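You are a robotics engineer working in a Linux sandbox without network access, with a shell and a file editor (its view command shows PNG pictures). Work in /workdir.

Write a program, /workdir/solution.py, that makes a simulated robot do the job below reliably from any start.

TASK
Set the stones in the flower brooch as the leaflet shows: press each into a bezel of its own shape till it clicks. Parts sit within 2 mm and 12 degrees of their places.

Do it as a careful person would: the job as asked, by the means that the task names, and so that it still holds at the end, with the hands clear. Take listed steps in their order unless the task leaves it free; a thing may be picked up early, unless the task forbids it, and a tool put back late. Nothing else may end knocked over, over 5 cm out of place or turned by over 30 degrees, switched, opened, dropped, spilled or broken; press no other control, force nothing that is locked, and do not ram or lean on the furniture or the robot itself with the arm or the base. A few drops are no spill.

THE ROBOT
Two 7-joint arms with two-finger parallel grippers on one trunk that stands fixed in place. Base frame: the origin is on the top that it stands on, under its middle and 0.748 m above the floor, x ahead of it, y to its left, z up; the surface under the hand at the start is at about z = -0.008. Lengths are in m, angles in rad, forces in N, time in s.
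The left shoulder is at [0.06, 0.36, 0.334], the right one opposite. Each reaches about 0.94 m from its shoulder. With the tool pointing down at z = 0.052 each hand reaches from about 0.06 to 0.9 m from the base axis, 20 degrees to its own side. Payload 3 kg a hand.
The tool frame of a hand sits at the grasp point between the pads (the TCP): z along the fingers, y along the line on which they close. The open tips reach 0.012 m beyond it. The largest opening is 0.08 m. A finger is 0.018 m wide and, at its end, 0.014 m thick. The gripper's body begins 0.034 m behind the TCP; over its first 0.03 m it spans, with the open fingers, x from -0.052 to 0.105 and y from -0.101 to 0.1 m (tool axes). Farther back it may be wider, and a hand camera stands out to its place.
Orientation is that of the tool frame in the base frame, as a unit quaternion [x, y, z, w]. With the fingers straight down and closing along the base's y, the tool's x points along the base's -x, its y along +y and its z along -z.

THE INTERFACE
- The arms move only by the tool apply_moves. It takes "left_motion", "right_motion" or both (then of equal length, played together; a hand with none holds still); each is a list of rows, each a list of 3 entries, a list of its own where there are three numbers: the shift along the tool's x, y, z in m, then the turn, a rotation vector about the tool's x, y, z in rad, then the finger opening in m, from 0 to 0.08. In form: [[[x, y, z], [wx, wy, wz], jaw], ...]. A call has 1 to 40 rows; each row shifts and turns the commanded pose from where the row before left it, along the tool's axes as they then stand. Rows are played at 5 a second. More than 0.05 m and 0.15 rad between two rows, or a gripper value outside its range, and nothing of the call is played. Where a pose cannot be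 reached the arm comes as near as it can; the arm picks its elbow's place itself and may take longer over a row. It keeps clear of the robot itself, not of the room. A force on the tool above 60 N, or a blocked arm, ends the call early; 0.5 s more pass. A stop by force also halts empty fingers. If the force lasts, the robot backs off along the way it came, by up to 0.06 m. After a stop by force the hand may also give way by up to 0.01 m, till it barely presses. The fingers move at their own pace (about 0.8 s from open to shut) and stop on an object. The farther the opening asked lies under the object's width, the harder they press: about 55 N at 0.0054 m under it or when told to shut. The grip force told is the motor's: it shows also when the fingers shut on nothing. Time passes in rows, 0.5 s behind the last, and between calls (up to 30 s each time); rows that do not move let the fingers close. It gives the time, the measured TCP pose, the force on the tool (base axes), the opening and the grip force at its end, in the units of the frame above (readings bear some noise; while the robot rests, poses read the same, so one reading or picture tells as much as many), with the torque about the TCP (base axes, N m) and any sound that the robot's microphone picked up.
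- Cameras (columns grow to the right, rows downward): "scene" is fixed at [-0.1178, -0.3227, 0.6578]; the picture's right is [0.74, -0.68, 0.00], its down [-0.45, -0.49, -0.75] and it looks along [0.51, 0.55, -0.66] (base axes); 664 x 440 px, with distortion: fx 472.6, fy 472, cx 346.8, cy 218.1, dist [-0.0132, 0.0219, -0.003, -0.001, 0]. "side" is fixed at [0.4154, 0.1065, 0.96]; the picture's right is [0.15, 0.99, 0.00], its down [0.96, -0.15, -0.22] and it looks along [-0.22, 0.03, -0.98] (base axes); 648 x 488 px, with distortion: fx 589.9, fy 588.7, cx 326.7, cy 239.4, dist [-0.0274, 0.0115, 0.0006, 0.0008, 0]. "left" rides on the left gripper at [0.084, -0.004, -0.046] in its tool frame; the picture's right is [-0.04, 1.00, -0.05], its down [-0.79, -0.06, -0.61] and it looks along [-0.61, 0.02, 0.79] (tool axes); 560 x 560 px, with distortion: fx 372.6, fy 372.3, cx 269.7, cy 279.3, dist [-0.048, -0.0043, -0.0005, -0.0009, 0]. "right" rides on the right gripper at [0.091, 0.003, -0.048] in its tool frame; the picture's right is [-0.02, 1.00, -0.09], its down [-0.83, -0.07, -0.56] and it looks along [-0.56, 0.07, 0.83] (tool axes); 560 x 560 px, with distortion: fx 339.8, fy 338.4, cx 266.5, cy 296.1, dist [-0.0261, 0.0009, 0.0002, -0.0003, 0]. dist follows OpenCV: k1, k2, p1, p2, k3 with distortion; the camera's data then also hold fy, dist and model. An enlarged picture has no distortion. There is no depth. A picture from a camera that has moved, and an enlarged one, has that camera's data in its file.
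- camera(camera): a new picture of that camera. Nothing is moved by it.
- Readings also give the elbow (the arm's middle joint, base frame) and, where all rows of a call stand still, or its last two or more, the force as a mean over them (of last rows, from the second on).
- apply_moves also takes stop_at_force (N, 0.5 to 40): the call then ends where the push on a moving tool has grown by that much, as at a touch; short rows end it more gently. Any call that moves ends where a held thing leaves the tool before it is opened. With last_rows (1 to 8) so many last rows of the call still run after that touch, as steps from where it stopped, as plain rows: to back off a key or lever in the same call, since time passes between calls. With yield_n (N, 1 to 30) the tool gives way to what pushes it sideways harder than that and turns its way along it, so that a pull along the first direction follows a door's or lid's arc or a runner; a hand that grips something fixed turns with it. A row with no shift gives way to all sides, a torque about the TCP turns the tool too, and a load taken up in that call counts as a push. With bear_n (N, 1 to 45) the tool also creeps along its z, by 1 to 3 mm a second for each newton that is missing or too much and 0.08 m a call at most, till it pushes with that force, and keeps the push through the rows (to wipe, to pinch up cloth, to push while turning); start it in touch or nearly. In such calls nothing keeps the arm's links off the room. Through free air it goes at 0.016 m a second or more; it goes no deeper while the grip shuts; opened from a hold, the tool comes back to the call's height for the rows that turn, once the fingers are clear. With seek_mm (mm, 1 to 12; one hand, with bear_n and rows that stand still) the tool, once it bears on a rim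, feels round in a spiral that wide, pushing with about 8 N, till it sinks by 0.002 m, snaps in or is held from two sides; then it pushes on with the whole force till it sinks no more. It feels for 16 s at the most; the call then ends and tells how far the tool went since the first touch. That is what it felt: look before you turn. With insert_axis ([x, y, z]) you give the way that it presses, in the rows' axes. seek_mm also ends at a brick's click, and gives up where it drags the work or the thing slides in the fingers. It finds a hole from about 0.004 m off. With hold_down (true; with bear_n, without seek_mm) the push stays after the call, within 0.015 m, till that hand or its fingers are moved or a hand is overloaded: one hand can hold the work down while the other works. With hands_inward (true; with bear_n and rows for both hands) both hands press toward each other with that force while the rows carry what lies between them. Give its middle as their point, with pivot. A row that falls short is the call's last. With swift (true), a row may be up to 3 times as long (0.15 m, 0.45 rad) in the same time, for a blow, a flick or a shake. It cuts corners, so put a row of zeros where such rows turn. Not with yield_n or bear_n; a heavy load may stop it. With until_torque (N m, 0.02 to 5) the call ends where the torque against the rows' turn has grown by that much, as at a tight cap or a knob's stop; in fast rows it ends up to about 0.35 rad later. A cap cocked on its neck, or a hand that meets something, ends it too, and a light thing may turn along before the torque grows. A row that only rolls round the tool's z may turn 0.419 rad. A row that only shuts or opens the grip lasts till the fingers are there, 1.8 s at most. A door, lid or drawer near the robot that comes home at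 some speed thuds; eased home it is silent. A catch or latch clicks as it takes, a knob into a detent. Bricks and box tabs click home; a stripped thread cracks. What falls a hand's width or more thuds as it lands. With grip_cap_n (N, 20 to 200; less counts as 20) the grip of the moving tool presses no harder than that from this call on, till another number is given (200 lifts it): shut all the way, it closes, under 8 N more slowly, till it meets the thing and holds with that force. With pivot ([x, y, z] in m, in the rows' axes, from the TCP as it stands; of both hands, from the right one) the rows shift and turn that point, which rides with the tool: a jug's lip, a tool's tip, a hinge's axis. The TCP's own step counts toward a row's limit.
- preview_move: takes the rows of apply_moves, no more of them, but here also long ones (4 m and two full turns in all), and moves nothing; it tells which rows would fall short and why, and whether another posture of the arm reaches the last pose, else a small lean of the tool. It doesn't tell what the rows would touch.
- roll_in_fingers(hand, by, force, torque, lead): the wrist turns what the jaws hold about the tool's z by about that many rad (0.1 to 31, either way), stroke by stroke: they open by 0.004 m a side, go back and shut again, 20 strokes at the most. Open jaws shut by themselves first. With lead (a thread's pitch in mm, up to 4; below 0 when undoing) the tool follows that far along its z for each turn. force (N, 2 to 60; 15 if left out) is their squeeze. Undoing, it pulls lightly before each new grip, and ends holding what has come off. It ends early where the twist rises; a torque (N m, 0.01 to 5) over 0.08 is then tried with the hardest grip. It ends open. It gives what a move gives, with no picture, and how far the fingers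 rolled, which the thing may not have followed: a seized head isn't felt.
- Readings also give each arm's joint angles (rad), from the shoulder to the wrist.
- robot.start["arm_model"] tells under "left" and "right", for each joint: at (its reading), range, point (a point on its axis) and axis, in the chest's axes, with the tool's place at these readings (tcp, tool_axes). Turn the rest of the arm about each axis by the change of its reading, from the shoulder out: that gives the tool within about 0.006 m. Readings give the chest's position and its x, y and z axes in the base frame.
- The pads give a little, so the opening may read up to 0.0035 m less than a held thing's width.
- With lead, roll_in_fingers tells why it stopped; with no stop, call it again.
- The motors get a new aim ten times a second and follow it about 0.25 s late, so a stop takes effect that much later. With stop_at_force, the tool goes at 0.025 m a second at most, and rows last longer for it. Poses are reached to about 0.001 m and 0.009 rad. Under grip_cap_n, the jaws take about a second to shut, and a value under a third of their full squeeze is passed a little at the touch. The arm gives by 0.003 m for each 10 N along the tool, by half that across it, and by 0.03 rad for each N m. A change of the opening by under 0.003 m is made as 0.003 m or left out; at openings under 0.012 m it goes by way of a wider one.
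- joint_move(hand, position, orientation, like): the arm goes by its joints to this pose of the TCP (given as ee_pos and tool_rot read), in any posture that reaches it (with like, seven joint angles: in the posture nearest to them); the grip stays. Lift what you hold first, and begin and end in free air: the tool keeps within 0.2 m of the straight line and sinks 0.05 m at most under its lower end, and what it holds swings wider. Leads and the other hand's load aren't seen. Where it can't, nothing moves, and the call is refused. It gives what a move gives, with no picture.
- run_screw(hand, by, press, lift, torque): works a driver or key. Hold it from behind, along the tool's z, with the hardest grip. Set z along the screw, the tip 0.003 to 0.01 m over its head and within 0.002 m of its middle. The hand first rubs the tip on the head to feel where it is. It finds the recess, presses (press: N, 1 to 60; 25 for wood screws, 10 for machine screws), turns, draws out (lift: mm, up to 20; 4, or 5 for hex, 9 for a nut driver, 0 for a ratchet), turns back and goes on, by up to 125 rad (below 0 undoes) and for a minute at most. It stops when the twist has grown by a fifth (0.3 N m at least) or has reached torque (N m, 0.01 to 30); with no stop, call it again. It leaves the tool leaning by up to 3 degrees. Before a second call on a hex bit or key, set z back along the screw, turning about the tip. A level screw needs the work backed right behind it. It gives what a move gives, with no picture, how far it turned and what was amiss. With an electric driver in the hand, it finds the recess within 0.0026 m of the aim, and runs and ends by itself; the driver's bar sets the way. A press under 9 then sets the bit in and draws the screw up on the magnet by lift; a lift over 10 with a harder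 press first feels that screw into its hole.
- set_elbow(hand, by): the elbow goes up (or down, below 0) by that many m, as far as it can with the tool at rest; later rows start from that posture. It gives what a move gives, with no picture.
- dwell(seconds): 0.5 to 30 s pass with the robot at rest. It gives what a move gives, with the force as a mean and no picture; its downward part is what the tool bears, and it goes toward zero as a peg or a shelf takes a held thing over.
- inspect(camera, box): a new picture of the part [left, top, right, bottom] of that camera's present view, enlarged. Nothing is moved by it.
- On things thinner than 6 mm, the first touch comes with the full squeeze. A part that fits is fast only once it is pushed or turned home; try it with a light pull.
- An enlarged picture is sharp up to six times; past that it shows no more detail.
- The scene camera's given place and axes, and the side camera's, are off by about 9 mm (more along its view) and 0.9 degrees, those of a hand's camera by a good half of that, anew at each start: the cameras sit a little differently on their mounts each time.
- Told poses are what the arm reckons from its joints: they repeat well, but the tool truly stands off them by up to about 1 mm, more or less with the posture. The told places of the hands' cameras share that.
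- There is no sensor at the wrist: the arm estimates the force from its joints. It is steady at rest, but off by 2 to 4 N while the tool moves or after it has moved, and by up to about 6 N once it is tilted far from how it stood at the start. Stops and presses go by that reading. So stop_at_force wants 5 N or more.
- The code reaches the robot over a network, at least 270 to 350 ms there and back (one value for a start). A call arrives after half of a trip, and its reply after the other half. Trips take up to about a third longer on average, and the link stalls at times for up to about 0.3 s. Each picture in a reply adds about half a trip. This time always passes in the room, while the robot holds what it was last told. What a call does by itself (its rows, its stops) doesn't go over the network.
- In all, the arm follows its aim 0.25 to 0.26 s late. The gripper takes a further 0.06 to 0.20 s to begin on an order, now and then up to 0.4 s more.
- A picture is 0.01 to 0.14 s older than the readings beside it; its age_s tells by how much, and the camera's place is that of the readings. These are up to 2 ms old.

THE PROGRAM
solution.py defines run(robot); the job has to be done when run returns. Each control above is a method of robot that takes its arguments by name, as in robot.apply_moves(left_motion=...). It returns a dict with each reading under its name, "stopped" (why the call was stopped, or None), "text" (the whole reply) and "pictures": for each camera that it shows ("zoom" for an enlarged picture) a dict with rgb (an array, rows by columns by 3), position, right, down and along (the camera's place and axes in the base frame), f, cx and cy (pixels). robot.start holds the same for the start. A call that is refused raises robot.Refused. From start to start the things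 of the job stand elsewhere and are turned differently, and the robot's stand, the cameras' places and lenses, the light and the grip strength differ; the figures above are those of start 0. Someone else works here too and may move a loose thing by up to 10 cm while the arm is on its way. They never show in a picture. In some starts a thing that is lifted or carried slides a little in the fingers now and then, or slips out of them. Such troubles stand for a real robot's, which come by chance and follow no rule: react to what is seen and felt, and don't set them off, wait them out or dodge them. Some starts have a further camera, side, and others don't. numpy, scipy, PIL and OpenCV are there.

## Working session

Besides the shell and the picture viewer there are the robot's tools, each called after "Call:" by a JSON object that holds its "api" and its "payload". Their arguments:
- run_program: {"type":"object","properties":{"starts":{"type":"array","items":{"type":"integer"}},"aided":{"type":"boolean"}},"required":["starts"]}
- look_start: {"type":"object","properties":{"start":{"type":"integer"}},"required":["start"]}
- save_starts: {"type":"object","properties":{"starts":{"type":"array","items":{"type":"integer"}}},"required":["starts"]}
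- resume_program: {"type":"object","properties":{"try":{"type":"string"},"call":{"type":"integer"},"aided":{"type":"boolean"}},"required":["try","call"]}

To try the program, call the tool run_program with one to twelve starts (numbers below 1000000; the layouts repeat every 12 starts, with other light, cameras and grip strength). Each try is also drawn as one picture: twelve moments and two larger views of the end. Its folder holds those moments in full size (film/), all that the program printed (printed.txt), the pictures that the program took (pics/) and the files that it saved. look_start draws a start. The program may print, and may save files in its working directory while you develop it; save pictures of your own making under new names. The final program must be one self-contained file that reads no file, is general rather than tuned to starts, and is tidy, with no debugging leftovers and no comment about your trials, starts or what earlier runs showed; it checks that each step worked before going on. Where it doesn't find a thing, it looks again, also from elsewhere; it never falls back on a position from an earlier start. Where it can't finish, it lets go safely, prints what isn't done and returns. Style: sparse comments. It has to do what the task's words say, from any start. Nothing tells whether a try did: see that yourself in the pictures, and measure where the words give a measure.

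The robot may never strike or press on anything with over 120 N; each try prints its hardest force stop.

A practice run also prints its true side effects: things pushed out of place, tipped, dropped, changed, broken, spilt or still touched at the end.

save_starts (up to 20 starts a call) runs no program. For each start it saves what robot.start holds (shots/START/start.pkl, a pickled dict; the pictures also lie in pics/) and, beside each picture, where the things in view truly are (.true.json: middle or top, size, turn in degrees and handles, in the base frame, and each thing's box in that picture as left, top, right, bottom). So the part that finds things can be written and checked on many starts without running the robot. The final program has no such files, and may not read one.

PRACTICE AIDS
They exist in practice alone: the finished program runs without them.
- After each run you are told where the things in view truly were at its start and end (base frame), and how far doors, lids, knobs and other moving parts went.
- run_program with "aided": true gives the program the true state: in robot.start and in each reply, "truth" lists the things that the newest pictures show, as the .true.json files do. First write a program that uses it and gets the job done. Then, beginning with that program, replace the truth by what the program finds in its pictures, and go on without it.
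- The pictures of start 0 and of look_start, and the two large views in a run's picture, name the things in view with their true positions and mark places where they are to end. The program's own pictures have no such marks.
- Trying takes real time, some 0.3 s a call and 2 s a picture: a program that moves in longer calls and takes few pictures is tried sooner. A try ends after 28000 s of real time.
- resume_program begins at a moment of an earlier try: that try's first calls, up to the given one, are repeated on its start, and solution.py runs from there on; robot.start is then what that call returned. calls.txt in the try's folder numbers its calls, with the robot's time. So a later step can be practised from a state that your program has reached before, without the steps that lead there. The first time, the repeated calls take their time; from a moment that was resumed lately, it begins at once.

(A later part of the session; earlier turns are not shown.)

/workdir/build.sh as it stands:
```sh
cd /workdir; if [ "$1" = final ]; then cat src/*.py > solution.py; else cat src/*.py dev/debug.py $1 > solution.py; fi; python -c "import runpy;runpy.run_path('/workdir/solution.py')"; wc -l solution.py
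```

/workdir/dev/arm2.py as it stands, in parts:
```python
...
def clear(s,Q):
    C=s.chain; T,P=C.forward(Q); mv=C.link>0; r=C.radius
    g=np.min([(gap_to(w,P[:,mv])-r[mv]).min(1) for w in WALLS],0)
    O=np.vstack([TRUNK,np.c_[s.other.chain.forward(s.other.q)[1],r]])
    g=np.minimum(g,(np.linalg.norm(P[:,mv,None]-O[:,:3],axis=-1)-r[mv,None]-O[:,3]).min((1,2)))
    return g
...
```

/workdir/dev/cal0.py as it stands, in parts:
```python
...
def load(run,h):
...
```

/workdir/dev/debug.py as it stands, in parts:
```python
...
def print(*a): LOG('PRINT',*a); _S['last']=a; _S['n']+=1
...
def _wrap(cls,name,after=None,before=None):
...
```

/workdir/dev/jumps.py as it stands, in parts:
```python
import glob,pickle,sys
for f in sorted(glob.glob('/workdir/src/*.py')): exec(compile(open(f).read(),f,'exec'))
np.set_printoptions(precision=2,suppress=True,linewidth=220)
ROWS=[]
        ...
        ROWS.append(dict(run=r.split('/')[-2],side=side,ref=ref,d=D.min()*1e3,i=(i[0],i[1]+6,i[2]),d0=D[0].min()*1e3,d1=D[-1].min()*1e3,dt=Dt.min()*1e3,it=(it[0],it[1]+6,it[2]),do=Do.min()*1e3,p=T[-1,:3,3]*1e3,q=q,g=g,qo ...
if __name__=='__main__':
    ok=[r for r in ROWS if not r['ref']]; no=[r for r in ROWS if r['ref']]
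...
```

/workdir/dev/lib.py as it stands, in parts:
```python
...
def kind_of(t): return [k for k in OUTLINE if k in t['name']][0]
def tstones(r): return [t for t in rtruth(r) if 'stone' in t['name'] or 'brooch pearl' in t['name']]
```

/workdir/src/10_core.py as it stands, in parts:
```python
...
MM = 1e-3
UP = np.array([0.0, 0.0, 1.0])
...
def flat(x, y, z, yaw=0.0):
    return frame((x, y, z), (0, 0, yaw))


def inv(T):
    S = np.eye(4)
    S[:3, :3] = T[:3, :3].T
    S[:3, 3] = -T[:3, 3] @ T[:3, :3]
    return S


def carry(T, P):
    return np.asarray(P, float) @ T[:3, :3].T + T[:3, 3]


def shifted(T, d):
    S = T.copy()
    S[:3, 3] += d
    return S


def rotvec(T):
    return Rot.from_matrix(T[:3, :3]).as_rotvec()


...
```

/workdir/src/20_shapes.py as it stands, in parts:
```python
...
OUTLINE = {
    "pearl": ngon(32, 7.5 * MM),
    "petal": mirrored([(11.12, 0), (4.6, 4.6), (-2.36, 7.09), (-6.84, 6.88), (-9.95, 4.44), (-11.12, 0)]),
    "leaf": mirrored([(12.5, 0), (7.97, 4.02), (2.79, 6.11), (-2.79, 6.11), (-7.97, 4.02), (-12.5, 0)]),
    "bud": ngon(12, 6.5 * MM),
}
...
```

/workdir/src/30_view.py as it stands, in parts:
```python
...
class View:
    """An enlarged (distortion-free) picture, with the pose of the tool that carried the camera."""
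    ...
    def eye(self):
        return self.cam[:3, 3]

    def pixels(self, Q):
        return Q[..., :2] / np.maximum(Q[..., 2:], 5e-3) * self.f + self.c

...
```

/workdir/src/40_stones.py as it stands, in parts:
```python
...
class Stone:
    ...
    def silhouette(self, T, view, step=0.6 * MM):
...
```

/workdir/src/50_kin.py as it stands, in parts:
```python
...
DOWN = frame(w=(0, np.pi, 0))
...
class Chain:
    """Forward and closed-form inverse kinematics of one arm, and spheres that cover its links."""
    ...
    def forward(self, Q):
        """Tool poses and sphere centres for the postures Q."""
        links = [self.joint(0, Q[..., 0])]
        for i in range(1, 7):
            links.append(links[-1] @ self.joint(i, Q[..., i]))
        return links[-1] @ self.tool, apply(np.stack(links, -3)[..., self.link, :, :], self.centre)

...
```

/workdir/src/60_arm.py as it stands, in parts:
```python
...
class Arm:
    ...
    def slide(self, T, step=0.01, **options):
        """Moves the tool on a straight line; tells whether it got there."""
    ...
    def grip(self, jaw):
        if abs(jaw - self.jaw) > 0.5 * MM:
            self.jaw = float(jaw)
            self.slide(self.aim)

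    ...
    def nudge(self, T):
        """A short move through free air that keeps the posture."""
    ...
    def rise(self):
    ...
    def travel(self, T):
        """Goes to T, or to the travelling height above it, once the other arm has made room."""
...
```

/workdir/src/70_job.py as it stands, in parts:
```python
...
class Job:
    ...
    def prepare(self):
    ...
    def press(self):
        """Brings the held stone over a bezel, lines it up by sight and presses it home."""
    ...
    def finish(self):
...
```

```bash
cd /workdir && cat > tmp/j.py <<'E'
import sys; sys.argv=['','014']; sys.path.insert(0,'dev')
from jumps import *
def G(r):
    c=r['c']; P=c.forward(r['g'])[1]
    return (np.linalg.norm(P[:,None]-P[None],axis=-1)-c.radius[:,None]-c.radius)*1e3
ok=np.array([G(r) for r in ROWS if not r['ref']]); N=[r for r in ROWS if r['ref'] and r['do']<100]; no=np.array([G(r) for r in N])
m=ok.min(0); print(np.c_[np.arange(13,24),m[13:,:9]].round().astype(int))
for r,g in zip(N,no):
    h=g[15:,:9]; i=np.unravel_index(h.argmin(),h.shape); h2=g[20:,:9]; i2=np.unravel_index(h2.argmin(),h2.shape); print(r['run'][4:],int(i[0]+15),int(i[1]),round(h.min()),'|',int(i2[0]+20),int(i2[1]),round(h2.min()),r['g'])
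# hand vs other base: in TCP terms
print()
for nm,R in(('ok',[r for r in ROWS if not r['ref']]),('no',[r for r in ROWS if r['ref']])):
    L=[]
    for r in R:
        T=r['c'].forward(r['g'])[0]; s=r['o'].shoulder
        P=carry(T,[(0,y,-.068) for y in np.linspace(-.07,.07,9)]); d=np.linalg.norm((P-s)[:,:2],axis=1).min()
        cam=np.linalg.norm((carry(T,(.08,0,-.06))-s)[:2]); 
        L.append((d*1e3,np.linalg.norm((T[:3,3]-s)[:2])*1e3,cam*1e3,T[2,3]*1e3))
    L=np.unique(np.round(L),axis=0); L=L[L[:,0]<175]; print(nm,' '.join('%d/%d/%d/z%d'%tuple(l) for l in (L[:22] if nm=='ok' else L[-22:])))
E
python tmp/j.py | head -70
```

```text
[[ 13 268 222 158  40  73  34  49  69 106]
 [ 14 215 163 106  16  48   3  73 113 163]
 [ 15 144 103  68  26  61  17 122 170 223]
 [ 16 176 142 112  65 115  67 160 201 248]
 [ 17 239 203 160  85  55  49  79 117 165]
 [ 18 206 178 138  85  51  40 102 149 201]
 [ 19 173 158 122  87  65  51 140 193 249]
 [ 20 176 163 112  25  35  49 127 185 246]
 [ 21 158 161 134  91  95  82 193 253 313]
 [ 22 118 119 130 153 128  91 209 263 319]
 [ 23 106  97  57  90  73  33 155 207 262]]
start1 16 3 246 | 20 3 344 [ 0.87  0.35  0.71  2.43 -0.48  0.49 -2.2 ]
start1 16 3 243 | 20 3 336 [ 0.72  0.4   0.85  2.42 -0.62  0.53 -2.11]
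start1 16 3 242 | 20 3 328 [ 0.53  0.53  1.03  2.39 -0.83  0.63 -1.97]
start1 20 3 138 | 20 3 138 [ 0.63 -0.63  0.88  2.63  0.04  1.25 -1.78]
start1 16 3 254 | 21 3 369 [ 0.68  0.5   0.95  2.37 -0.76  0.61 -2.48]
start1 16 3 255 | 21 3 363 [ 0.51  0.68  1.13  2.34 -0.99  0.75 -2.34]
start1 16 3 258 | 20 3 361 [ 0.4   0.88  1.25  2.32 -1.17  0.91 -2.25]
start10 15 3 86 | 23 1 111 [-0.48  0.39  1.    2.71  2.13 -0.39 -1.23]
start10 23 1 111 | 23 1 111 [-0.34  0.34  0.84  2.67  2.31 -0.34 -1.41]
start6 16 3 62 | 23 0 122 [-1.06  0.12  1.04  2.98 -0.81  0.15  1.05]
start6 16 3 66 | 23 0 122 [-1.22  0.19  1.14  2.95 -1.    0.21  1.19]
start6 16 3 73 | 23 0 122 [-1.37  0.32  1.25  2.92 -1.21  0.32  1.33]
start6 16 3 78 | 23 0 122 [-1.5   0.52  1.32  2.89 -1.38  0.51  1.42]
start7 23 1 59 | 23 1 59 [ 0.66  0.41  1.35  2.74  2.47 -0.35 -2.71]
start7 23 1 36 | 23 1 36 [ 1.34  0.2   0.63  2.77  2.58 -0.25 -2.39]

ok 130/149/132/z136 134/206/213/z115 136/190/242/z100 137/187/243/z107 137/207/226/z91 137/214/214/z34 137/214/214/z68 139/177/242/z94 139/189/245/z70 140/170/239/z32 140/170/239/z69 141/188/151/z70 141/192/157/z97 141/203/246/z71 141/208/240/z68 141/209/207/z79 141/214/235/z99 142/188/247/z70 142/223/241/z122 143/180/224/z68 143/198/249/z107 143/204/185/z64
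no 131/199/229/z64 132/197/236/z83 132/201/228/z70 133/183/239/z97 133/187/239/z82 133/198/234/z71 134/153/137/z122 134/193/170/z78 134/195/240/z76 134/196/183/z75 134/199/190/z64 134/204/229/z92 135/143/119/z64 135/196/180/z88 136/199/239/z64 136/202/195/z70 137/166/111/z98 138/170/118/z69 155/215/250/z34 157/217/252/z35 158/170/246/z69 162/181/115/z64
```

```bash
cd /workdir && grep -v ' rec v\[[0-9]*\] ' runs/014_start4/log.txt | grep -B8 -A5 'no longer' | cut -c1-170;  grep -v ' rec v\[[0-9]*\] ' runs/014_start7/log.txt | grep -B5 -A4 'shifted' | cut -c1-170; for s in 6 10; do grep -v ' rec v\[[0-9]*\] ' runs/014_start$s/log.txt | grep -B3 -A5 'no longer' | cut -c1-170; done; grep -h PUSH runs/014_*/log.txt | sed 's/ F .*//; s/.*PUSH//; s/end-T//' | tr -s ' ' | xargs
```

```text
  135   block v69 [ 0.14 -0.36 -0.05 -0.2   0.6   0.72] 1.0
  144   ! right F-stop snap F [0.8 0.1 0.4] at [319.1 150.7  38. ] w 0.0129
  144 PUSH True end-T [0.5 0.4 0.7] F [0.8 0.1 0.4] q [ 1.09  0.58  0.01  2.11 -0.01  0.46  0.46]
  151   route right 3 0.3
  157   rec v[71, 72] petal [163.   8.  -3.] yaw54 tilt0 q0.85 / petal t180 0.84 petal t97 0.39 | TRUE blue petal stone [164.   9.  -3.] 55.0 0
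  157 EXAMINED petal [163.   8.  -3.] yaw54 tilt0 q0.85
  157 GRASP ('right', '[160.9   5.1   8. ] yaw-126 lean-0 roll0', 'w14.8', True, 'c0.0') cpu0.4
  167   fit pick v73 petal [160.9   2.3  -2.9] yaw54 tilt0 q0.18 d(tool) [-5.8  1.6 -0.1] 
  167 PRINT petal: the stone is no longer under the hand
  179   rec v[74, 75] petal [431.6 157.5   9.6] yaw98 tilt0 q0.89 / petal t180 0.81 pearl t147 0.49 | TRUE blue petal stone [431. 159.  10.] 98.0 0
  179 EXAMINED petal [431.6 157.5   9.6] yaw98 tilt0 q0.89
  179 GRASP ('right', '[432.  154.6  20.7] yaw98 lean-10 roll-0', 'w14.8', False, 'c0.1') cpu0.5
  189   fit pick v76 petal [431.7 157.2   9.8] yaw98 tilt0 q1.00 d(tool) [ 0.3  0.  -0.1] | TRUE blue petal stone [431. 159.  10.] 98.0 0
  195 PICKED w 0.0135 short [-0.8  0.   0.1] q [ 0.91  0.7   0.06  1.75 -0.21  0.84 -0.59]
  256   block v59 [-0.94 -0.05 -0.09  0.26  0.03  0.74] 1.0
  265   ! right F-stop None F [-0.2  1.9  3.3] at [279.4 126.1  42.1] w 0.0121
  273 PUSH False end-T [3.3 8.1 2.1] F [ 1.5  5.3 24. ] q [ 0.99  0.51  0.13  2.26 -0.18  0.35 -0.29]
  274   fit line_up v62 petal [278.3 120.4  41.6] yaw-90 tilt1 q0.33 d(tool) [-0.9  0.1 -0.1] | TRUE blue petal stone [278. 119.  42.] -90.0 6
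  274   block v61 [ 0.07 -0.13 -0.03  0.1  -0.18  0.14] 1.0
  274 PRINT petal: the stone has shifted in the fingers
  274 SETDOWN [321.  209.2  24.7] yaw-0 lean0 roll0 petal [318.1 209.2  13.9] yaw-180 tilt0 q0.00
  296   rec v[63, 64] petal [316.3 208.   13.7] yaw180 tilt0 q0.88 / petal t180 0.84 petal t92 0.52 | TRUE blue petal stone [315. 209.  14.] 180.0 0
  296 EXAMINED petal [316.3 208.   13.7] yaw180 tilt0 q0.88
  296 GRASP ('right', '[319.5 208.   25.1] yaw180 lean-0 roll0', 'w13.5', True, 'c0.0') cpu0.3
  688 EXAMINED bud [ 87.6 153.5  -2.7] yaw22 tilt0 q0.90
  688 GRASP ('right', '[ 87.6 153.5   8.6] yaw-113 lean-0 roll0', 'w12.4', True, 'c0.0') cpu1.1
  697   fit pick v102 bud [ 83.3 151.7  -2.6] yaw20 tilt0 q0.21 d(tool) [-3.3 -3.2 -0.1] 
  697 PRINT bud: the stone is no longer under the hand
  708   rec v[103, 104] petal [ 93.6 166.2  -2.5] yaw52 tilt0 q0.18 / petal t89 0.21 petal t88 0.20 
  708 PRINT bud: no stone lies where one was expected
  717   REFUSED right [ 0.86  0.53  0.55  2.18 -0.48  0.62  0.49] [ 0.67 -0.9  -1.1   2.03 -0.77  1.61  0.62] [ 1.17  0.52  0.18  2.12 -0.19  0.51  0.49] [178. 200.  64.]
  717   REFUSED right [ 0.86  0.53  0.55  2.18 -0.48  0.62  0.49] [ 0.67 -0.9  -1.1   2.03 -0.77  1.61  0.62] [ 1.32  0.49  0.05  2.12 -0.04  0.57  0.35] [169. 198.  76.]
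  717   REFUSED right [ 0.86  0.53  0.55  2.18 -0.48  0.62  0.49] [ 0.67 -0.9  -1.1   2.03 -0.77  1.61  0.62] [ 0.96  0.56  0.38  2.11 -0.39  0.54  0.63] [178. 200.  64.]
  508 EXAMINED bud [484.9 187.8  -2.2] yaw3 tilt0 q0.93
  508 GRASP ('right', '[484.9 187.8   9.2] yaw-162 lean-0 roll0', 'w12.2', True, 'c0.0') cpu0.5
  517   fit pick v90 bud [483.9 185.8  -2.2] yaw2 tilt0 q0.16 d(tool) [-1.5  1.6 -0. ] 
  517 PRINT bud: the stone is no longer under the hand
  529   rec v[91, 92] leaf [468.6 189.2   9.8] yaw-105 tilt89 q0.18 / petal t0 0.14 petal t0 0.13 
  529 PRINT bud: no stone lies where one was expected
  538   block v93 [-1.32  0.8   0.03 -0.3  -0.59 -8.69] 1.0
  538 SURVEY 1 [('pearl', 0.59), ('leaf', 0.56), ('bud', 0.96)]
  557   rec v[106, 107] bud [510.1 128.5  -2.2] yaw3 tilt0 q0.94 / bud t180 0.89 bud t93 0.45 | TRUE pink bud stone [509. 128.  -2.] 4.0 0
True [-0. 0.5 0.7] True [-0.5 0.2 1.1] True [ 0.5 -0.3 1.2] True [ 0.3 -0.2 0.3] True [0.2 1.3 1. ] True [0.3 1.6 0.4] True [0.5 1.4 0.5] True [-1. -0.5 0.2] True [ 0.2 0.3 -0. ] True [-0.3 0.6 0.6] True [-0.1 -0.2 0.4] True [0.5 0.6 0.4] True [0.2 0.1 0.8] True [0.3 0.4 0.6] True [0.7 0. 0.7] True [0.1 0.3 0.4] True [ 0. -0.3 0.6] True [0.3 0.2 0.5] True [1. 0.5 0.8] True [-0. 0.7 0.5] True [0.5 0.4 0.7] True [ 0.2 0.4 -1.4] True [ 0. 0.2 -1.7] True [ 0.5 0.8 -1. ] True [-0.7 1. -1.3] True [ 1.1 1.2 -1.1] True [0.1 0.4 0.6] True [ 0.7 0.7 -0.6] True [0.1 0.3 0.6] True [ 0.5 1.4 -1.1] True [0.7 0.9 0.8] True [ 0.8 0.5 -0.9] True [ 0.8 1.2 -0.3] True [ 0.5 1.2 -0.9] True [-0.3 0.6 0. ] True [ 1.4 1.2 -1.2] True [ 0.5 -0. 1.1] True [-0.4 0.8 0.7] True [0.3 0.7 0.4] False [3.3 8.1 2.1] True [-0.1 0.7 0.3] True [ 0.1 -0. 0.6] True [-0.4 0.2 1.8] True [-0.2 0.4 0.9] True [0.2 0.1 0.7] True [-0.3 0.5 0.3] True [-0.2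 -0.3 0.8] True [0.1 0.3 0.5] True [-0.2 0.5 0.4] True [ 0. -0.2 1. ] True [-0.3 -0.1 0.9] True [0.4 0.9 1.4] True [-0. 0.3 0.6] True [0.3 0.5 1. ] True [0. 0.2 1.1] True [-0.3 0.1 0.6] True [0. 0.8 0.8]
```

```bash
cd /workdir && cat > dev/rv.py <<'E'
import sys,pickle,glob,time
for f in sorted(glob.glob('/workdir/src/*.py')): exec(compile(open(f).read(),f,'exec'))
np.set_printoptions(precision=2,suppress=True,linewidth=220)
_C={}
def recs(run):
    if run not in _C: _C.clear(); _C[run]=pickle.load(open('/workdir/runs/%s/views.pkl'%run,'rb'))
    return _C[run]
def getv(run,n):
    r=recs(run)[n]; rgb=cv2.imdecode(r['jpg'],1)
    v=View(dict(rgb=rgb,f=r['f'][0],fy=r['f'][1],cx=r['c'][0],cy=r['c'][1]),r['tool'],r['mount'],r['jaw'])
    v.clear=np.unpackbits(r['clear'])[:rgb.shape[0]*rgb.shape[1]].reshape(rgb.shape[:2]); v.r=r; v.n=n; return v
def dots(im,uv,col=(255,0,0)):
    for p in uv: cv2.circle(im,tuple(np.clip(p*16,-1e5,1e5).astype(int)),14,col,-1,cv2.LINE_AA,4)
    return im
def sdraw(im,v,st,col=(255,0,0),step=.0012):
    T=inv(v.cam)@st.pose; return dots(im,v.pixels(carry(T,st.silhouette(T,v,step)[0])),col)
def txt(im,s,y=14,sc=.45): cv2.putText(im,s,(2,y),0,sc,(0,0,0),3); cv2.putText(im,s,(2,y),0,sc,(255,255,255),1); return im
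def kind_of(t): return [k for k in OUTLINE if k in t['name']][0]
def tstones(tr): return [t for t in tr if 'stone' in t['name'] or 'brooch pearl' in t['name']]
def show(ims,cols=4,size=320,labels=None,out='/workdir/tmp/a.png'):
    ims=[cv2.resize(i,(size,size*i.shape[0]//i.shape[1]),interpolation=cv2.INTER_AREA) for i in ims]
    if labels: [txt(i,str(l)) for i,l in zip(ims,labels)]
    while len(ims)%cols: ims.append(0*ims[0])
    cv2.imwrite(out,np.vstack([np.hstack(ims[i:i+cols]) for i in range(0,len(ims),cols)])[...,::-1])
if __name__=='__main__':
    ns=[int(a) for a in sys.argv[2:]]; show([getv(sys.argv[1],n).rgb for n in ns],min(4,len(ns)),320 if len(ns)>3 else 420,ns)
E
python dev/rv.py 014_start7 59 60 61 62; grep -v ' rec v\[[0-9]*\] ' runs/014_start7/log.txt | grep -B12 'PUSH False' | cut -c1-170; grep -h 'fit line_up' runs/014_*/log.txt | sed 's/.*v[0-9]* \([a-z]*\) .* tilt\([0-9]*\) q/\1 t\2 /; s/d(tool)//; s/|.*//' | tr -s ' ' | xargs
```

```text
  205 GRASP ('right', '[291.5 274.4  13.6] yaw84 lean-0 roll0', 'w21.1', False, 'c0.3') cpu0.5
  214   fit pick v55 petal [290.7 274.4   2.2] yaw-6 tilt0 q0.82 d(tool) [ 0.1 -0.3 -0. ] | TRUE blue petal stone [291. 275.   2.] -6.0 0
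  221 PICKED w 0.0189 short [0.1 0.  0.1] q [ 1.12  0.74  0.11  1.69 -0.11  0.72 -0.17]
  221 SETDOWN [318.4 207.1  25.4] yaw-0 lean0 roll0 petal [318.4 208.3  13.8] yaw-90 tilt0 q0.00
  239   rec v[56, 57] petal [319.1 207.7  13.7] yaw-90 tilt0 q0.97 / petal t180 0.98 bud t0 0.46 | TRUE blue petal stone [319. 207.  14.] -90.0 0
  239 EXAMINED petal [319.1 207.7  13.7] yaw-90 tilt0 q0.97
  239 GRASP ('right', '[319.2 210.9  25.2] yaw90 lean-0 roll0', 'w13.5', True, 'c0.0') cpu0.3
  247   fit pick v58 petal [319.2 207.8  13.5] yaw-90 tilt1 q0.93 d(tool) [-0.1 -0.1  0.2] | TRUE blue petal stone [319. 207.  14.] -90.0 0
  253 PICKED w 0.0121 short [-0.3  0.  -0.7] q [ 1.01  0.63  0.14  1.91 -0.14  0.62 -0.33]
  256   fit line_up v60 petal [278.4 117.4  41.1] yaw-90 tilt1 q0.79 d(tool) [0.6 0.  0.2] | TRUE blue petal stone [278. 117.  41.] -90.0 1
  256   block v59 [-0.94 -0.05 -0.09  0.26  0.03  0.74] 1.0
  265   ! right F-stop None F [-0.2  1.9  3.3] at [279.4 126.1  42.1] w 0.0121
  273 PUSH False end-T [3.3 8.1 2.1] F [ 1.5  5.3 24. ] q [ 0.99  0.51  0.13  2.26 -0.18  0.35 -0.29]
pearl t2 0.79 [-0.5 -0. -0.1] petal t1 0.71 [ 0.2 -0. -0. ] petal t0 0.79 [-0.1 -0. -0.1] petal t1 0.52 [-0.3 0.1 -0. ] petal t1 0.61 [ 0.1 -0. 0. ] petal t1 0.56 [-0.5 -0. -0. ] leaf t0 0.98 [-0.2 -0. -0. ] leaf t0 0.94 [-0.1 -0. -0. ] bud t0 0.82 [-0.4 -0. -0. ] bud t1 0.79 [ 0.1 -0. 0. ] pearl t2 0.92 [-0.3 -0. -0.1] petal t1 0.70 [0.3 0.1 0.3] petal t0 0.68 [-0.1 0. 0.1] petal t1 0.87 [0.1 0. 0. ] petal t0 0.79 [-0.3 0.1 0.1] petal t1 0.74 [-0.2 0.1 0.2] leaf t0 0.79 [0.2 0. 0. ] leaf t0 0.93 [-0.1 0. 0. ] bud t0 0.80 [0.1 0. 0.1] bud t1 0.77 [-0.4 -0. 0. ] pearl t1 0.92 [ 0.1 -0. 0. ] petal t1 0.50 [0. 0. 0.] petal t1 0.78 [0.3 0. 0.1] petal t1 0.81 [ 0.4 -0. 0.2] petal t1 0.76 [ 0.4 0. -0.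 ] petal t0 0.86 [ 0.4 -0. -0.1] pearl t1 0.92 [-0.5 -0. -0.1] petal t1 0.80 [-0. -0.1 0.2] petal t1 0.90 [ 0.1 -0. -0.1] petal t1 0.82 [ 0. -0.1 0.1] petal t2 0.87 [-0.5 -0. -0.1] petal t1 0.73 [-0.2 -0. -0. ] leaf t1 0.82 [ 0.2 -0. 0.1] leaf t1 0.92 [-0.3 0. -0.1] bud t1 0.76 [ 0.5 -0. 0. ] bud t1 0.91 [ 0.7 -0. 0. ] pearl t2 0.86 [-0.2 -0. -0. ] petal t1 0.75 [0.6 0.1 0.2] petal t0 0.74 [-0.4 0. -0. ] petal t1 0.79 [0.6 0. 0.2] petal t1 0.33 [-0.9 0.1 -0.1] petal t1 0.81 [-1.5 0. -0.1] petal t1 0.85 [0.3 0. 0.2] petal t0 0.72 [0.5 0.1 0. ] leaf t1 0.95 [0.6 0. 0.1] leaf t1 0.80 [0.3 0. 0.1] bud t1 0.93 [0.5 0. 0.1] bud t0 0.82 [0.6 0.1 0.1] pearl t2 0.72 [-0.4 -0. -0.2] petal t1 0.96 [-0.5 -0. 0. ] petal t0 0.65 [-0.3 -0. -0.1] petal t0 0.67 [-0.2 -0. -0. ] petal t0 0.74 [ 0.1 -0. -0.1] petal t1 0.96 [-0.2 -0. 0.1] leaf t0 0.96 [-0.4 -0. -0.1] leaf t1 0.76 [ 0. -0.1 0. ] bud t0 0.67 [-0.3 -0. 0. ] bud t1 0.86 [-0.4 -0.1 -0. ]
```

View /workdir/tmp/a.png

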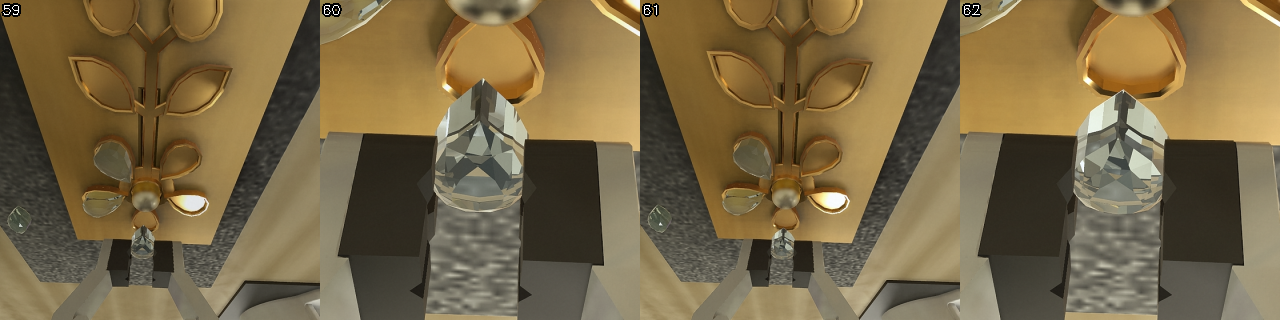

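```bash
cd /workdir && grep -h -A1 'None snap' runs/014_*/log.txt | grep -v '^--' | paste - - | sed 's/.*None snap//; s/w 0.*end-T//; s/ F \[[^]]*\] q/ q/' | cut -c1-150; python - <<'E'
import pickle
s=pickle.load(open('/workdir/runs/014_start0/jumps.pkl','rb'))[0]
print(s.keys()); print(s['arm_model']['right'].keys())
E
```

```text
 F [-5.  -9.6 21.4] at [344.9 330.7  36.6]  [-0.   0.5  0.7] q [ 1.04  1.03  0.2   1.25 -0.22  0.88 -1.35]
 F [-3.2 -6.2 19.5] at [352.2 362.7  37. ]  [0.2 1.3 1. ] q [ 1.06  1.19  0.23  0.96 -0.25  1.01 -3.19]
 F [-3.9 -7.1 19.8] at [320.  347.5  36.1]  [0.3 1.6 0.4] q [ 1.21  1.04  0.01  1.21 -0.01  0.89  1.79]
 F [-3.  -5.  21.1] at [348.7 275.4  36.4]  [0.5 1.4 0.5] q [ 1.04  0.87  0.12  1.56 -0.14  0.72 -0.97]
 F [-2.2 -8.3 20.7] at [323.2 182.   35.7]  [ 0.5  0.8 -1. ] q [ 1.01  0.65  0.1   1.99 -0.13  0.51 -0.23]
 F [-2.3 -5.5 22.5] at [352.5 158.   36.6]  [ 1.1  1.2 -1.1] q [ 0.87  0.63  0.17  2.02 -0.22  0.5  -2.11]
 F [ -3.  -12.   22.7] at [319.4 290.4  35.8]  [0.1 0.4 0.6] q [ 1.16  0.87  0.04  1.54 -0.04  0.73  0.73]
 F [ -4.7 -14.1  32.9] at [348.4 299.1  36.1]  [ 0.7  0.7 -0.6] q [ 1.15  0.93  0.01  1.43 -0.01  0.78  0.89]
 F [ -5.1 -13.4  29.8] at [321.2 320.4  35. ]  [ 0.5  1.4 -1.1] q [ 1.15  0.96  0.08  1.39 -0.09  0.79 -0.28]
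 F [-3.4 -8.  21.2] at [292.5 302.1  36.5]  [0.7 0.9 0.8] q [ 1.2   0.87  0.04  1.54 -0.04  0.73  1.62]
 F [ -5.1 -15.6  33. ] at [336.9 267.3  34.9]  [ 0.8  0.5 -0.9] q [ 1.06  0.84  0.11  1.62 -0.13  0.69 -0.93]
 F [-3.9 -7.5 21.6] at [336.6 235.4  36.9]  [ 0.8  1.2 -0.3] q [ 0.95  0.77  0.2   1.76 -0.23  0.64 -1.13]
 F [ -3.5 -13.5  32.4] at [300.6 238.3  34.9]  [ 0.5  1.2 -0.9] q [ 1.11  0.73  0.08  1.81 -0.11  0.59  0.6 ]
 F [ -3.4 -13.2  32.6] at [331.4 213.2  34.7]  [ 1.4  1.2 -1.2] q [ 1.1   0.71  0.03  1.86 -0.04  0.56  0.41]
dict_keys(['stopped', 'text', 't', 'left_ee_pos', 'left_tool_rot', 'left_ft_force', 'left_ft_torque', 'left_width', 'left_gripper_force', 'left_joint angles', 'left_elbow', 'right_ee_pos', 'right_tool_rot', 'right_ft_force', 'right_ft_torque', 'right_width', 'right_gripper_force', 'right_joint angles', 'right_elbow', 'chest position', 'chest axes', 'truth', 'arm_model'])
dict_keys(['at', 'range', 'point', 'axis', 'slides', 'tcp', 'tool_axes'])
```

```bash
cd /workdir && cat > tmp/exp.py <<'E'

def _run(robot):
    job=Job(robot); job.prepare(); room=job.room; D=[]
    def rec(arm,tag,o=None): 
        D.append(dict(tag=tag,side=arm.side,aim=arm.aim,pose=arm.pose,q=arm.q,F=arm.force,M=np.array(_S['o'][arm.side+'_ft_torque'])))
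    _wrap(Arm,'note',lambda r,a,o:_S.update(o=o))
    k=0
    for arm,(x,y),yaw in [(job.right,(0.07,0.04),0),(job.right,(0.07,0.04),1.57),(job.right,(-0.07,-0.04),0.8),(job.right,(-0.07,-0.04),-2.0),(job.left,(0.07,-0.04),0),(job.left,(0.07,-0.04),1.57)]:
        k+=1
        T=flat(*carry(room.block,(x*room.scale,y*room.scale,0.012)),yaw)@DOWN
        try:
            arm.travel(T); arm.grip(0); arm.nudge(shifted(T,0.012*UP))
        except Setback as e: print(e); continue
        for i in range(12):
            arm.slide(shifted(arm.aim,-2.5*MM*UP),1.3*MM); rec(arm,k)
            if arm.force[2]>28: break
        arm.slide(shifted(T,0.012*UP)); rec(arm,-k); arm.rise()
    _pk.dump(D,open('press.pkl','wb')); job.finish()
E
sh build.sh tmp/exp.py
```

```text
1576 solution.py
```

Call:
{"api": "run_program", "payload": {"starts": [3,6], "aided": true}}

```text
start 3: the program ran to its end; ended at 185 s after 113 calls; force stops 0; side effects: none; picture: runs/015_start3/film.png
truly, at the start (base frame, m): blue petal stone middle [0.208, -0.054, 0.015], turned -48.0 degrees; blue petal stone middle [0.206, 0.219, 0.002], turned -53.0 degrees; blue petal stone middle [0.423, 0.212, 0.015], turned -19.0 degrees; blue petal stone middle [0.295, -0.075, 0.015], turned -161.0 degrees; blue petal stone middle [0.115, 0.099, 0.002], turned 146.0 degrees; green leaf stone middle [0.342, -0.092, 0.015], turned 109.0 degrees; green leaf stone middle [0.086, 0.146, 0.002], turned 140.0 degrees; pink bud stone middle [0.397, 0.229, 0.015], turned 141.0 degrees; pink bud stone middle [0.437, 0.057, 0.002], turned -27.0 degrees; brooch pearl middle [0.2, 0.139, 0.004], turned -48.0 degrees; leaflet middle [0.572, 0.078, 0.132], turned -93.0 degrees; leaflet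 middle [0.603, -0.365, 0.132], turned -94.0 degrees; purple cloth middle [0.519, 0.686, 0.02], its own corners [[0.511, 0.697, -0.003], [0.474, 0.594, 0.009], [0.474, 0.646, 0.053], [0.6, 0.794, -0.003]], 26% lying open; pink tiara crystal middle [0.387, -0.185, 0.013], turned -54.0 degrees
truly, at the end (base frame, m): blue petal stone middle [0.208, -0.054, 0.015], turned -48.0 degrees; blue petal stone middle [0.206, 0.219, 0.002], turned -53.0 degrees; blue petal stone middle [0.423, 0.212, 0.015], turned -19.0 degrees; blue petal stone middle [0.295, -0.075, 0.015], turned -161.0 degrees; blue petal stone middle [0.115, 0.099, 0.002], turned 146.0 degrees; green leaf stone middle [0.342, -0.091, 0.015], turned 109.0 degrees; green leaf stone middle [0.086, 0.146, 0.002], turned 140.0 degrees; pink bud stone middle [0.397, 0.229, 0.015], turned 141.0 degrees; pink bud stone middle [0.437, 0.057, 0.002], turned -27.0 degrees; brooch pearl middle [0.2, 0.139, 0.004], turned -48.0 degrees; leaflet middle [0.603, -0.365, 0.132], turned -94.0 degrees; green tiara crystal middle [0.384, -0.232, 0.013], turned -74.0 degrees; pink tiara crystal middle [0.387, -0.185, 0.013], turned -54.0 degrees; purple cloth middle [0.519, 0.686, 0.02], its own corners [[0.511, 0.697, -0.003], [0.474, 0.594, 0.009], [0.474, 0.646, 0.053], [0.6, 0.794, -0.003]], 26% lying open; round tiara pearl middle [0.34, -0.23, 0.014], turned -94.0 degrees
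('not set: pearl, petal, petal, petal, petal, petal, leaf, leaf, bud, bud',) prints 1 views 13 cpu 4

start 6: the program ran to its end; ended at 190 s after 115 calls; force stops 0; side effects: none; picture: runs/015_start6/film.png
truly, at the start (base frame, m): blue petal stone middle [0.491, 0.199, -0.002], turned -37.0 degrees; blue petal stone middle [0.196, 0.34, -0.002], turned 137.0 degrees; blue petal stone middle [0.25, 0.181, 0.009], turned -164.0 degrees; blue petal stone middle [0.429, 0.366, 0.009], turned -143.0 degrees; blue petal stone middle [0.479, 0.125, -0.002], turned -8.0 degrees; green leaf stone middle [0.493, 0.244, -0.002], turned -9.0 degrees; green leaf stone middle [0.362, 0.164, 0.009], turned 44.0 degrees; pink bud stone middle [0.178, 0.2, -0.002], turned 160.0 degrees; pink bud stone middle [0.088, 0.153, -0.002], turned 80.0 degrees; brooch pearl middle [0.488, 0.295, -0.001], turned -37.0 degrees; leaflet middle [0.653, 0.286, 0.128], turned -96.0 degrees; leaflet middle [0.636, -0.202, 0.128], turned -90.0 degrees; pink tiara crystal middle [0.335, -0.008, 0.009], turned -43.0 degrees; green tiara crystal middle [0.341, -0.057, 0.009], turned -63.0 degrees; brooch frame middle [0.319, 0.265, 0.018], turned -92.0 degrees; black project board middle [0.338, 0.265, 0.005], turned -92.0 degrees
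truly, at the end (base frame, m): blue petal stone middle [0.491, 0.199, -0.002], turned -37.0 degrees; blue petal stone middle [0.196, 0.34, -0.002], turned 137.0 degrees; blue petal stone middle [0.25, 0.181, 0.009], turned -164.0 degrees; blue petal stone middle [0.429, 0.366, 0.009], turned -143.0 degrees; blue petal stone middle [0.479, 0.125, -0.002], turned -8.0 degrees; green leaf stone middle [0.493, 0.244, -0.002], turned -9.0 degrees; green leaf stone middle [0.362, 0.164, 0.009], turned 44.0 degrees; pink bud stone middle [0.178, 0.2, -0.002], turned 160.0 degrees; pink bud stone middle [0.088, 0.153, -0.002], turned 80.0 degrees; brooch pearl middle [0.488, 0.295, -0.001], turned -37.0 degrees; leaflet middle [0.636, -0.202, 0.128], turned -90.0 degrees; large blue tiara crystal middle [0.376, -0.295, 0.01], turned -23.0 degrees
('not set: pearl, petal, petal, petal, petal, petal, leaf, leaf, bud, bud',) prints 1 views 13 cpu 5
```

```bash
cd /workdir && cat > tmp/k.py <<'E'
import sys; sys.path.insert(0,'dev')
from rv import *
from scipy.optimize import least_squares
def jac(c,q):
    T=c.forward(np.vstack([q,q+1e-5*np.eye(7)]))[0]
    return np.array([np.r_[(t-T[0])[:3,3],rotvec(t@inv(T[0]))] for t in T[1:]]).T/1e-5
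R=[]
for r in('015_start3','015_start6'):
    st=pickle.load(open(f'runs/{r}/jumps.pkl','rb'))[0]; D=pickle.load(open(f'runs/{r}/press.pkl','rb'))
    for k in range(1,7):
        L=[d for d in D if d['tag']==k]
        if not L: continue
        c=Chain(st,L[0]['side'])
        def dev(d): return np.r_[(d['pose']-d['aim'])[:3,3],rotvec(d['pose']@inv(d['aim']))]
        for d in L+[d for d in D if d['tag']==-k]:
            if k in(1,) or d is L[-1]: print(r[-1],d['tag'],dev(d)*1e3,d['F'],d['M'],(d['pose'][2,3]*1e3).round(1))
            if d['F'][2]>6: R.append((jac(c,d['q']),dev(d)-dev(L[2]),np.r_[d['F'],d['M']]-np.r_[L[2]['F'],L[2]['M']]))
A=np.vstack([J*(J.T@W) for J,d,W in R]); b=np.hstack([d for J,d,W in R]); w=np.tile([1,1,1,.2,.2,.2],len(R))
c=np.linalg.lstsq(A*w[:,None],b*w,rcond=None)[0]; print('K',1/c,((A@c-b).reshape(-1,6)*1e3).std(0),len(R))
E
python tmp/k.py
```

```text
3 1 [-0.29  0.48 -0.23  2.   -0.    4.  ] [-0.6  0.  -0.7] [0.01 0.08 0.22] 44.9
3 1 [ 0.01  0.68 -0.23  2.   -0.    4.  ] [-0.1  0.9 -0.6] [-0.09  0.1   0.18] 42.4
3 1 [-0.39  0.38 -0.83 -0.    0.    2.  ] [-0.1  0.2 -0.2] [ 0.05 -0.04  0.22] 39.3
3 1 [-0.29  0.38 -0.43 -0.    0.    2.  ] [-0.1 -1.2 -0.4] [ 0.08 -0.04  0.21] 37.2
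3 1 [-0.39  0.28  0.97 -0.    0.    2.  ] [-1.4 -0.6  4. ] [-0.18  0.05  0.26] 36.1
3 1 [-0.39  0.28  3.47 -0.    0.    2.  ] [-2.7 -2.5 10.6] [-0.21  0.07  0.27] 36.1
3 1 [-0.39  0.28  5.97 -0.    0.    2.  ] [-3.9 -4.1 16. ] [-0.23  0.1   0.25] 36.1
3 1 [-0.39  0.28  8.37 -0.    0.    2.  ] [-5.7 -6.6 24.2] [-0.26  0.14  0.24] 36.0
3 1 [-0.39  0.28 10.87 -0.    0.    2.  ] [-7.  -8.1 29.6] [-0.28  0.16  0.24] 36.0
3 -1 [ 0.01  0.18 -0.43 -0.   -0.    4.  ] [-0.6  1.1 -0.9] [-0.11  0.01  0.  ] 47.2
3 2 [ 0.31  0.08 10.77 -2.83  0.   -4.86] [ -6.8 -10.2  30.3] [-0.01  0.22  0.2 ] 35.9
3 3 [-0.14  0.06 13.37 -1.84 -0.78  2.96] [ -6.1 -15.   34.3] [-0.12  0.15  0.27] 36.0
3 4 [ 0.16  0.06 13.47  1.08 -1.68 -1.08] [ -4.8 -14.7  34.4] [-0.3   0.26  0.34] 36.1
3 5 [ 0.05 -0.09 10.67  0.    0.    0.  ] [-5.9  9.9 32.4] [ 0.05 -0.16 -0.13] 35.8
3 6 [ 0.15  0.31  8.57 -0.    0.   -2.03] [-4.   6.9 29.7] [ 0.39 -0.05 -0.06] 36.2
6 1 [ 0.   -0.66 -0.54 -0.    2.    4.  ] [ 0.5 -0.6  0.4] [-0.02  0.17  0.09] 39.2
6 1 [ 0.1  -0.46 -0.04  2.    2.    4.  ] [ 0.6 -0.9  0.7] [0.03 0.17 0.09] 37.2
6 1 [ 0.3  -0.36  0.06  2.    2.    4.  ] [ 0.5 -0.8  1. ] [0.05 0.13 0.06] 34.8
6 1 [ 0.1  -0.16 -0.94 -0.    2.    4.  ] [ 0.4 -0.6  0.7] [0.06 0.15 0.08] 31.3
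6 1 [ 0.3  -0.06  0.86  2.   -0.    4.  ] [-0.6 -1.6  3.2] [0.03 0.06 0.1 ] 30.6
6 1 [ 0.3  -0.06  3.36 -0.   -0.    4.  ] [-1.6 -3.7  7. ] [0.01 0.09 0.09] 30.6
6 1 [ 0.3   0.04  5.86 -0.   -0.    4.  ] [-3.4 -7.  13.7] [-0.03  0.11  0.1 ] 30.6
6 1 [ 0.3   0.04  8.36  2.   -0.    4.  ] [-4.4 -9.1 18.2] [-0.06  0.13  0.1 ] 30.6
6 1 [ 0.3   0.04 10.86  2.   -0.    4.  ] [ -6.1 -12.1  24.7] [-0.11  0.15  0.09] 30.6
6 1 [ 0.3   0.04 13.36  2.   -0.    4.  ] [ -7.3 -14.4  29.5] [-0.12  0.16  0.11] 30.6
6 -1 [ 0.2  -0.06 -0.24 -0.    2.    4.  ] [ 0.5 -0.3 -1.8] [ 0.12  0.12 -0.07] 42.0
6 2 [ 0.2   0.14 13.36 -0.    0.   -2.03] [ -8.2 -15.5  31.8] [0.02 0.11 0.03] 30.6
6 3 [-0.1  -0.19 15.76  0.78 -1.84  1.12] [ -4.7 -21.1  32.7] [-0.03  0.2   0.07] 30.5
6 4 [ 0.5  -0.29 13.36 -0.6  -2.76 -2.76] [ -6.1 -16.1  28.3] [-0.07  0.02  0.17] 30.6
6 5 [-0.11 -0.09  5.46  2.   -4.   -4.  ] [ 3.2 -5.5 36. ] [0.45 0.3  0.05] 30.2
6 6 [ 0.19  0.11  5.66 -0.   -2.83  0.8 ] [ 0.5 -2.5 30.8] [0.19 0.15 0.1 ] 30.4
K [ 5527.94   495.74 -3398.72  -220.5     56.54  1148.11   -57.63] [1.   1.73 1.16 6.18 3.07 2.08] 50
```

```bash
cd /workdir && sed -i '/^A=np.vstack/,$d; /if k in(1,) or d is L/d' tmp/k.py && cat >> tmp/k.py <<'E'
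def pred(K,J,d): return np.linalg.solve(J/K@J.T,d)
w=np.array([1,1,1,5,5,5])
def fit(mk,x0):
    def res(x): return np.hstack([(mk(np.exp(x),J,d*[1,1,1,0,0,0])-W)*w for J,d,W in R]+[.3*(x-np.log(x0))])
    s=least_squares(res,np.log(x0)); print(np.exp(s.x).round(),(s.fun[:len(R)*6].reshape(-1,6)/w).std(0)); return np.exp(s.x)
K=fit(pred,np.array([1500,1500,1500,1500,300,300,50.]))
K2=fit(lambda k,J,d: pred(np.r_[[k[0]]*4,[k[1]]*3],J,d),np.array([1500,300.]))
for J,d,W in R[::6]:
    u=J/K@J.T[:,2]; print(W,pred(K,J,d*[1,1,1,0,0,0]),u*30e3)
E
python tmp/k.py
```

```text
[  1. 267. 110.   0.   0.  38.   2.] [0.94 1.26 7.38 0.74 0.63 0.08]
[82.  0.] [3.09 3.66 6.34 0.84 2.   0.03]
[-2.6  -2.7  10.8  -0.26  0.11  0.05] [-2.83 -3.96 12.57 -0.34  0.35  0.01] [  7866.78   9817.84   5736.47  17715.29 -13765.96   -726.57]
[-3.9  -9.8  25.6   0.08  0.19 -0.01] [-6.14 -8.56 27.32 -0.73  0.78  0.03] [  7925.7    9733.82   5706.89  17583.4  -13835.25   -807.65]
[ -5.9  -15.8   34.6   -0.06   0.07   0.05] [ -5.04 -13.44  24.11  -0.1    0.05   0.01] [  6054.72  13279.42   8815.39  25661.74 -10601.86  -1655.7 ]
[-1.4   4.7  11.   -0.28  0.2   0.  ] [-1.74  3.36 13.    0.64  0.33 -0.  ] [  5167.65  -9975.23   4358.99 -17381.7   -8998.89     19.51]
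[-4.1   7.4  29.2   0.16  0.21 -0.02] [-4.88 10.17 42.9   1.92  2.22 -0.14] [  6454.88  -8755.86   4067.02 -15500.98 -10701.87   1519.31]
[-2.3  -3.7   6.8   0.01 -0.05  0.02] [-1.86 -3.49  4.84  0.17 -0.1   0.  ] [  8115.07  13110.04  11325.25  27447.29 -15384.08  -1858.4 ]
[-1.9  -7.4  12.5  -0.08 -0.01 -0.02] [-2.03 -6.37  5.5   0.54 -0.29 -0.  ] [ 11163.22   8895.73  11383.36  24958.85 -11552.08 -15447.41]
[-2.1  -6.9  12.8  -0.04 -0.03  0.03] [-2.48 -7.76  6.53  0.74 -0.35 -0.  ] [ 11146.09   8911.44  11394.48  24997.02 -11586.52 -15392.01]
[ 0.2   1.   13.3  -0.1   0.09  0.03] [ 0.29  0.79  8.28 -0.23  0.94 -0.21] [ 2815.28 -2966.11   633.5  -5323.52 -4744.46  1808.03]
```

```bash
cd /workdir && sed -i '/^def pred/,$d; s/R.append((jac(c,d\[.q.\]),/R.append(((c,d["q"]),/' tmp/k.py && cat >> tmp/k.py <<'E'
def JJ(c,q):
    T,P=c.forward(np.vstack([q,q+1e-5*np.eye(7)]))
    return (T[1:,:3,3]-T[0,:3,3])/1e-5,(P[1:]-P[0])/1e-5,c.link
S=[(JJ(*cq),d[:3],W[:3]) for cq,d,W in R]
def comp(j,m,a):
    J,B,l=j; M=np.einsum('isk,s,jsk->ij',B,m*np.ones(B.shape[1]),B)+np.diag(a*np.ones(7)); return J.T@np.linalg.solve(M,J)
def fit(mk,x0):
    def res(x): return np.hstack([np.linalg.solve(mk(np.exp(x),j),d*[.0,.0,1])-W for j,d,W in S]+[.3*(x-np.log(x0))])
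    s=least_squares(res,np.log(x0)); print(np.exp(s.x).round(1),s.fun[:len(R)*3].reshape(-1,3).std(0)); 
    print(' '.join(str((mk(np.exp(s.x),j)[:,2]*1e3).round(2)) for j,d,W in S[::5])); return np.exp(s.x)
x=fit(lambda x,j:comp(j,x[0],x[1]),np.array([100,100.]))
y=fit(lambda x,j:comp(j,x[0],x[1]/np.arange(1,8)),np.array([100,100.]))
y=fit(lambda x,j:comp(j,0,x[:7]),np.ones(7)*100)
y=fit(lambda x,j:comp(j,x[0],x[1:]),np.ones(8)*100)
for j,d,W in S[::5]: print(W,np.linalg.solve(comp(j,*x),d*[0,0,1]),np.linalg.solve(comp(j,y[0],y[1:]),d*[0,0,1]),d*1e3)
E
python tmp/k.py
```

```text
[104.6  90.3] [2.36 1.3  2.49]
[0.29 0.38 0.57] [0.3  0.38 0.57] [0.18 0.44 0.66] [0.17 0.41 0.63] [ 0.22 -0.43  0.5 ] [0.23 0.4  0.7 ] [0.23 0.41 0.71] [0.14 0.42 0.77] [0.14 0.42 0.77] [0.12 0.39 0.73]
[ 95.5 253.8] [2.33 1.7  3.26]
[0.34 0.47 0.58] [0.35 0.47 0.58] [0.21 0.55 0.69] [0.2  0.5  0.65] [ 0.26 -0.51  0.51] [0.28 0.49 0.74] [0.27 0.5  0.74] [0.16 0.53 0.82] [0.16 0.53 0.82] [0.13 0.48 0.78]
[    1.2   274.3 25446.9     0.4    19.6  5667.3   100.1] [1.42 1.96 4.08]
[245.41 306.03 178.9 ] [248.13 304.47 179.54] [189.08 414.02 275.01] [201.33 405.71 271.14] [ 160.84 -310.31  135.25] [247.48 413.22 355.2 ] [253.33 408.73 353.37] [350.17 275.7  354.33] [349.32 277.27 355.02] [348.47 277.8  354.95]
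[  100.3     7.2   106.6    63.6    35.5    26.7 16166.9    93.2] [1.9  1.29 2.3 ]
[0.3  0.39 0.56] [0.3  0.38 0.56] [0.2  0.46 0.67] [0.19 0.43 0.64] [ 0.21 -0.42  0.48] [0.26 0.42 0.72] [0.25 0.43 0.72] [0.17 0.46 0.81] [0.17 0.46 0.81] [0.14 0.43 0.77]
[-2.6 -2.7 10.8] [-3.36 -4.09 12.11] [-3.11 -3.88 12.08] [ 0.  -0.1  4.3]
[-2.2 -7.6 17.6] [-5.48 -6.69 19.75] [-5.06 -6.34 19.66] [0. 0. 7.]
[ -4.  -10.7  22.5] [-3.65 -8.42 19.5 ] [-3.43 -8.36 19.56] [0.2 0.4 8.5]
[ -2.7 -10.4  21.9] [-3.67 -8.16 19.83] [-3.34 -8.23 19.95] [ 0.  -0.1  8.5]
[-3.5  9.  25.8] [-4.96 10.04 27.2 ] [-4.51  9.2  27.  ] [ 0.1 -0.1  8.3]
[-2.1 -2.9  6. ] [-1.7  -2.91  6.9 ] [-1.73 -3.04  7.01] [0.  0.3 3.3]
[-2.3 -3.7  6.8] [-1.78 -3.13  7.34] [-1.77 -3.26  7.42] [0.  0.1 3.5]
[-1.  -3.9  6.6] [-1.1  -3.67  6.5 ] [-0.8  -4.07  6.57] [0.2 0.1 3.3]
[ -5.3 -19.4  32.4] [ -5.26 -17.56  31.17] [ -3.85 -19.5   31.54] [ 0.2  0.1 15.8]
[ -4.6 -15.6  27. ] [ -4.33 -14.75  27.42] [ -3.02 -16.79  27.97] [ 0.3 -0.3 13.9]
```

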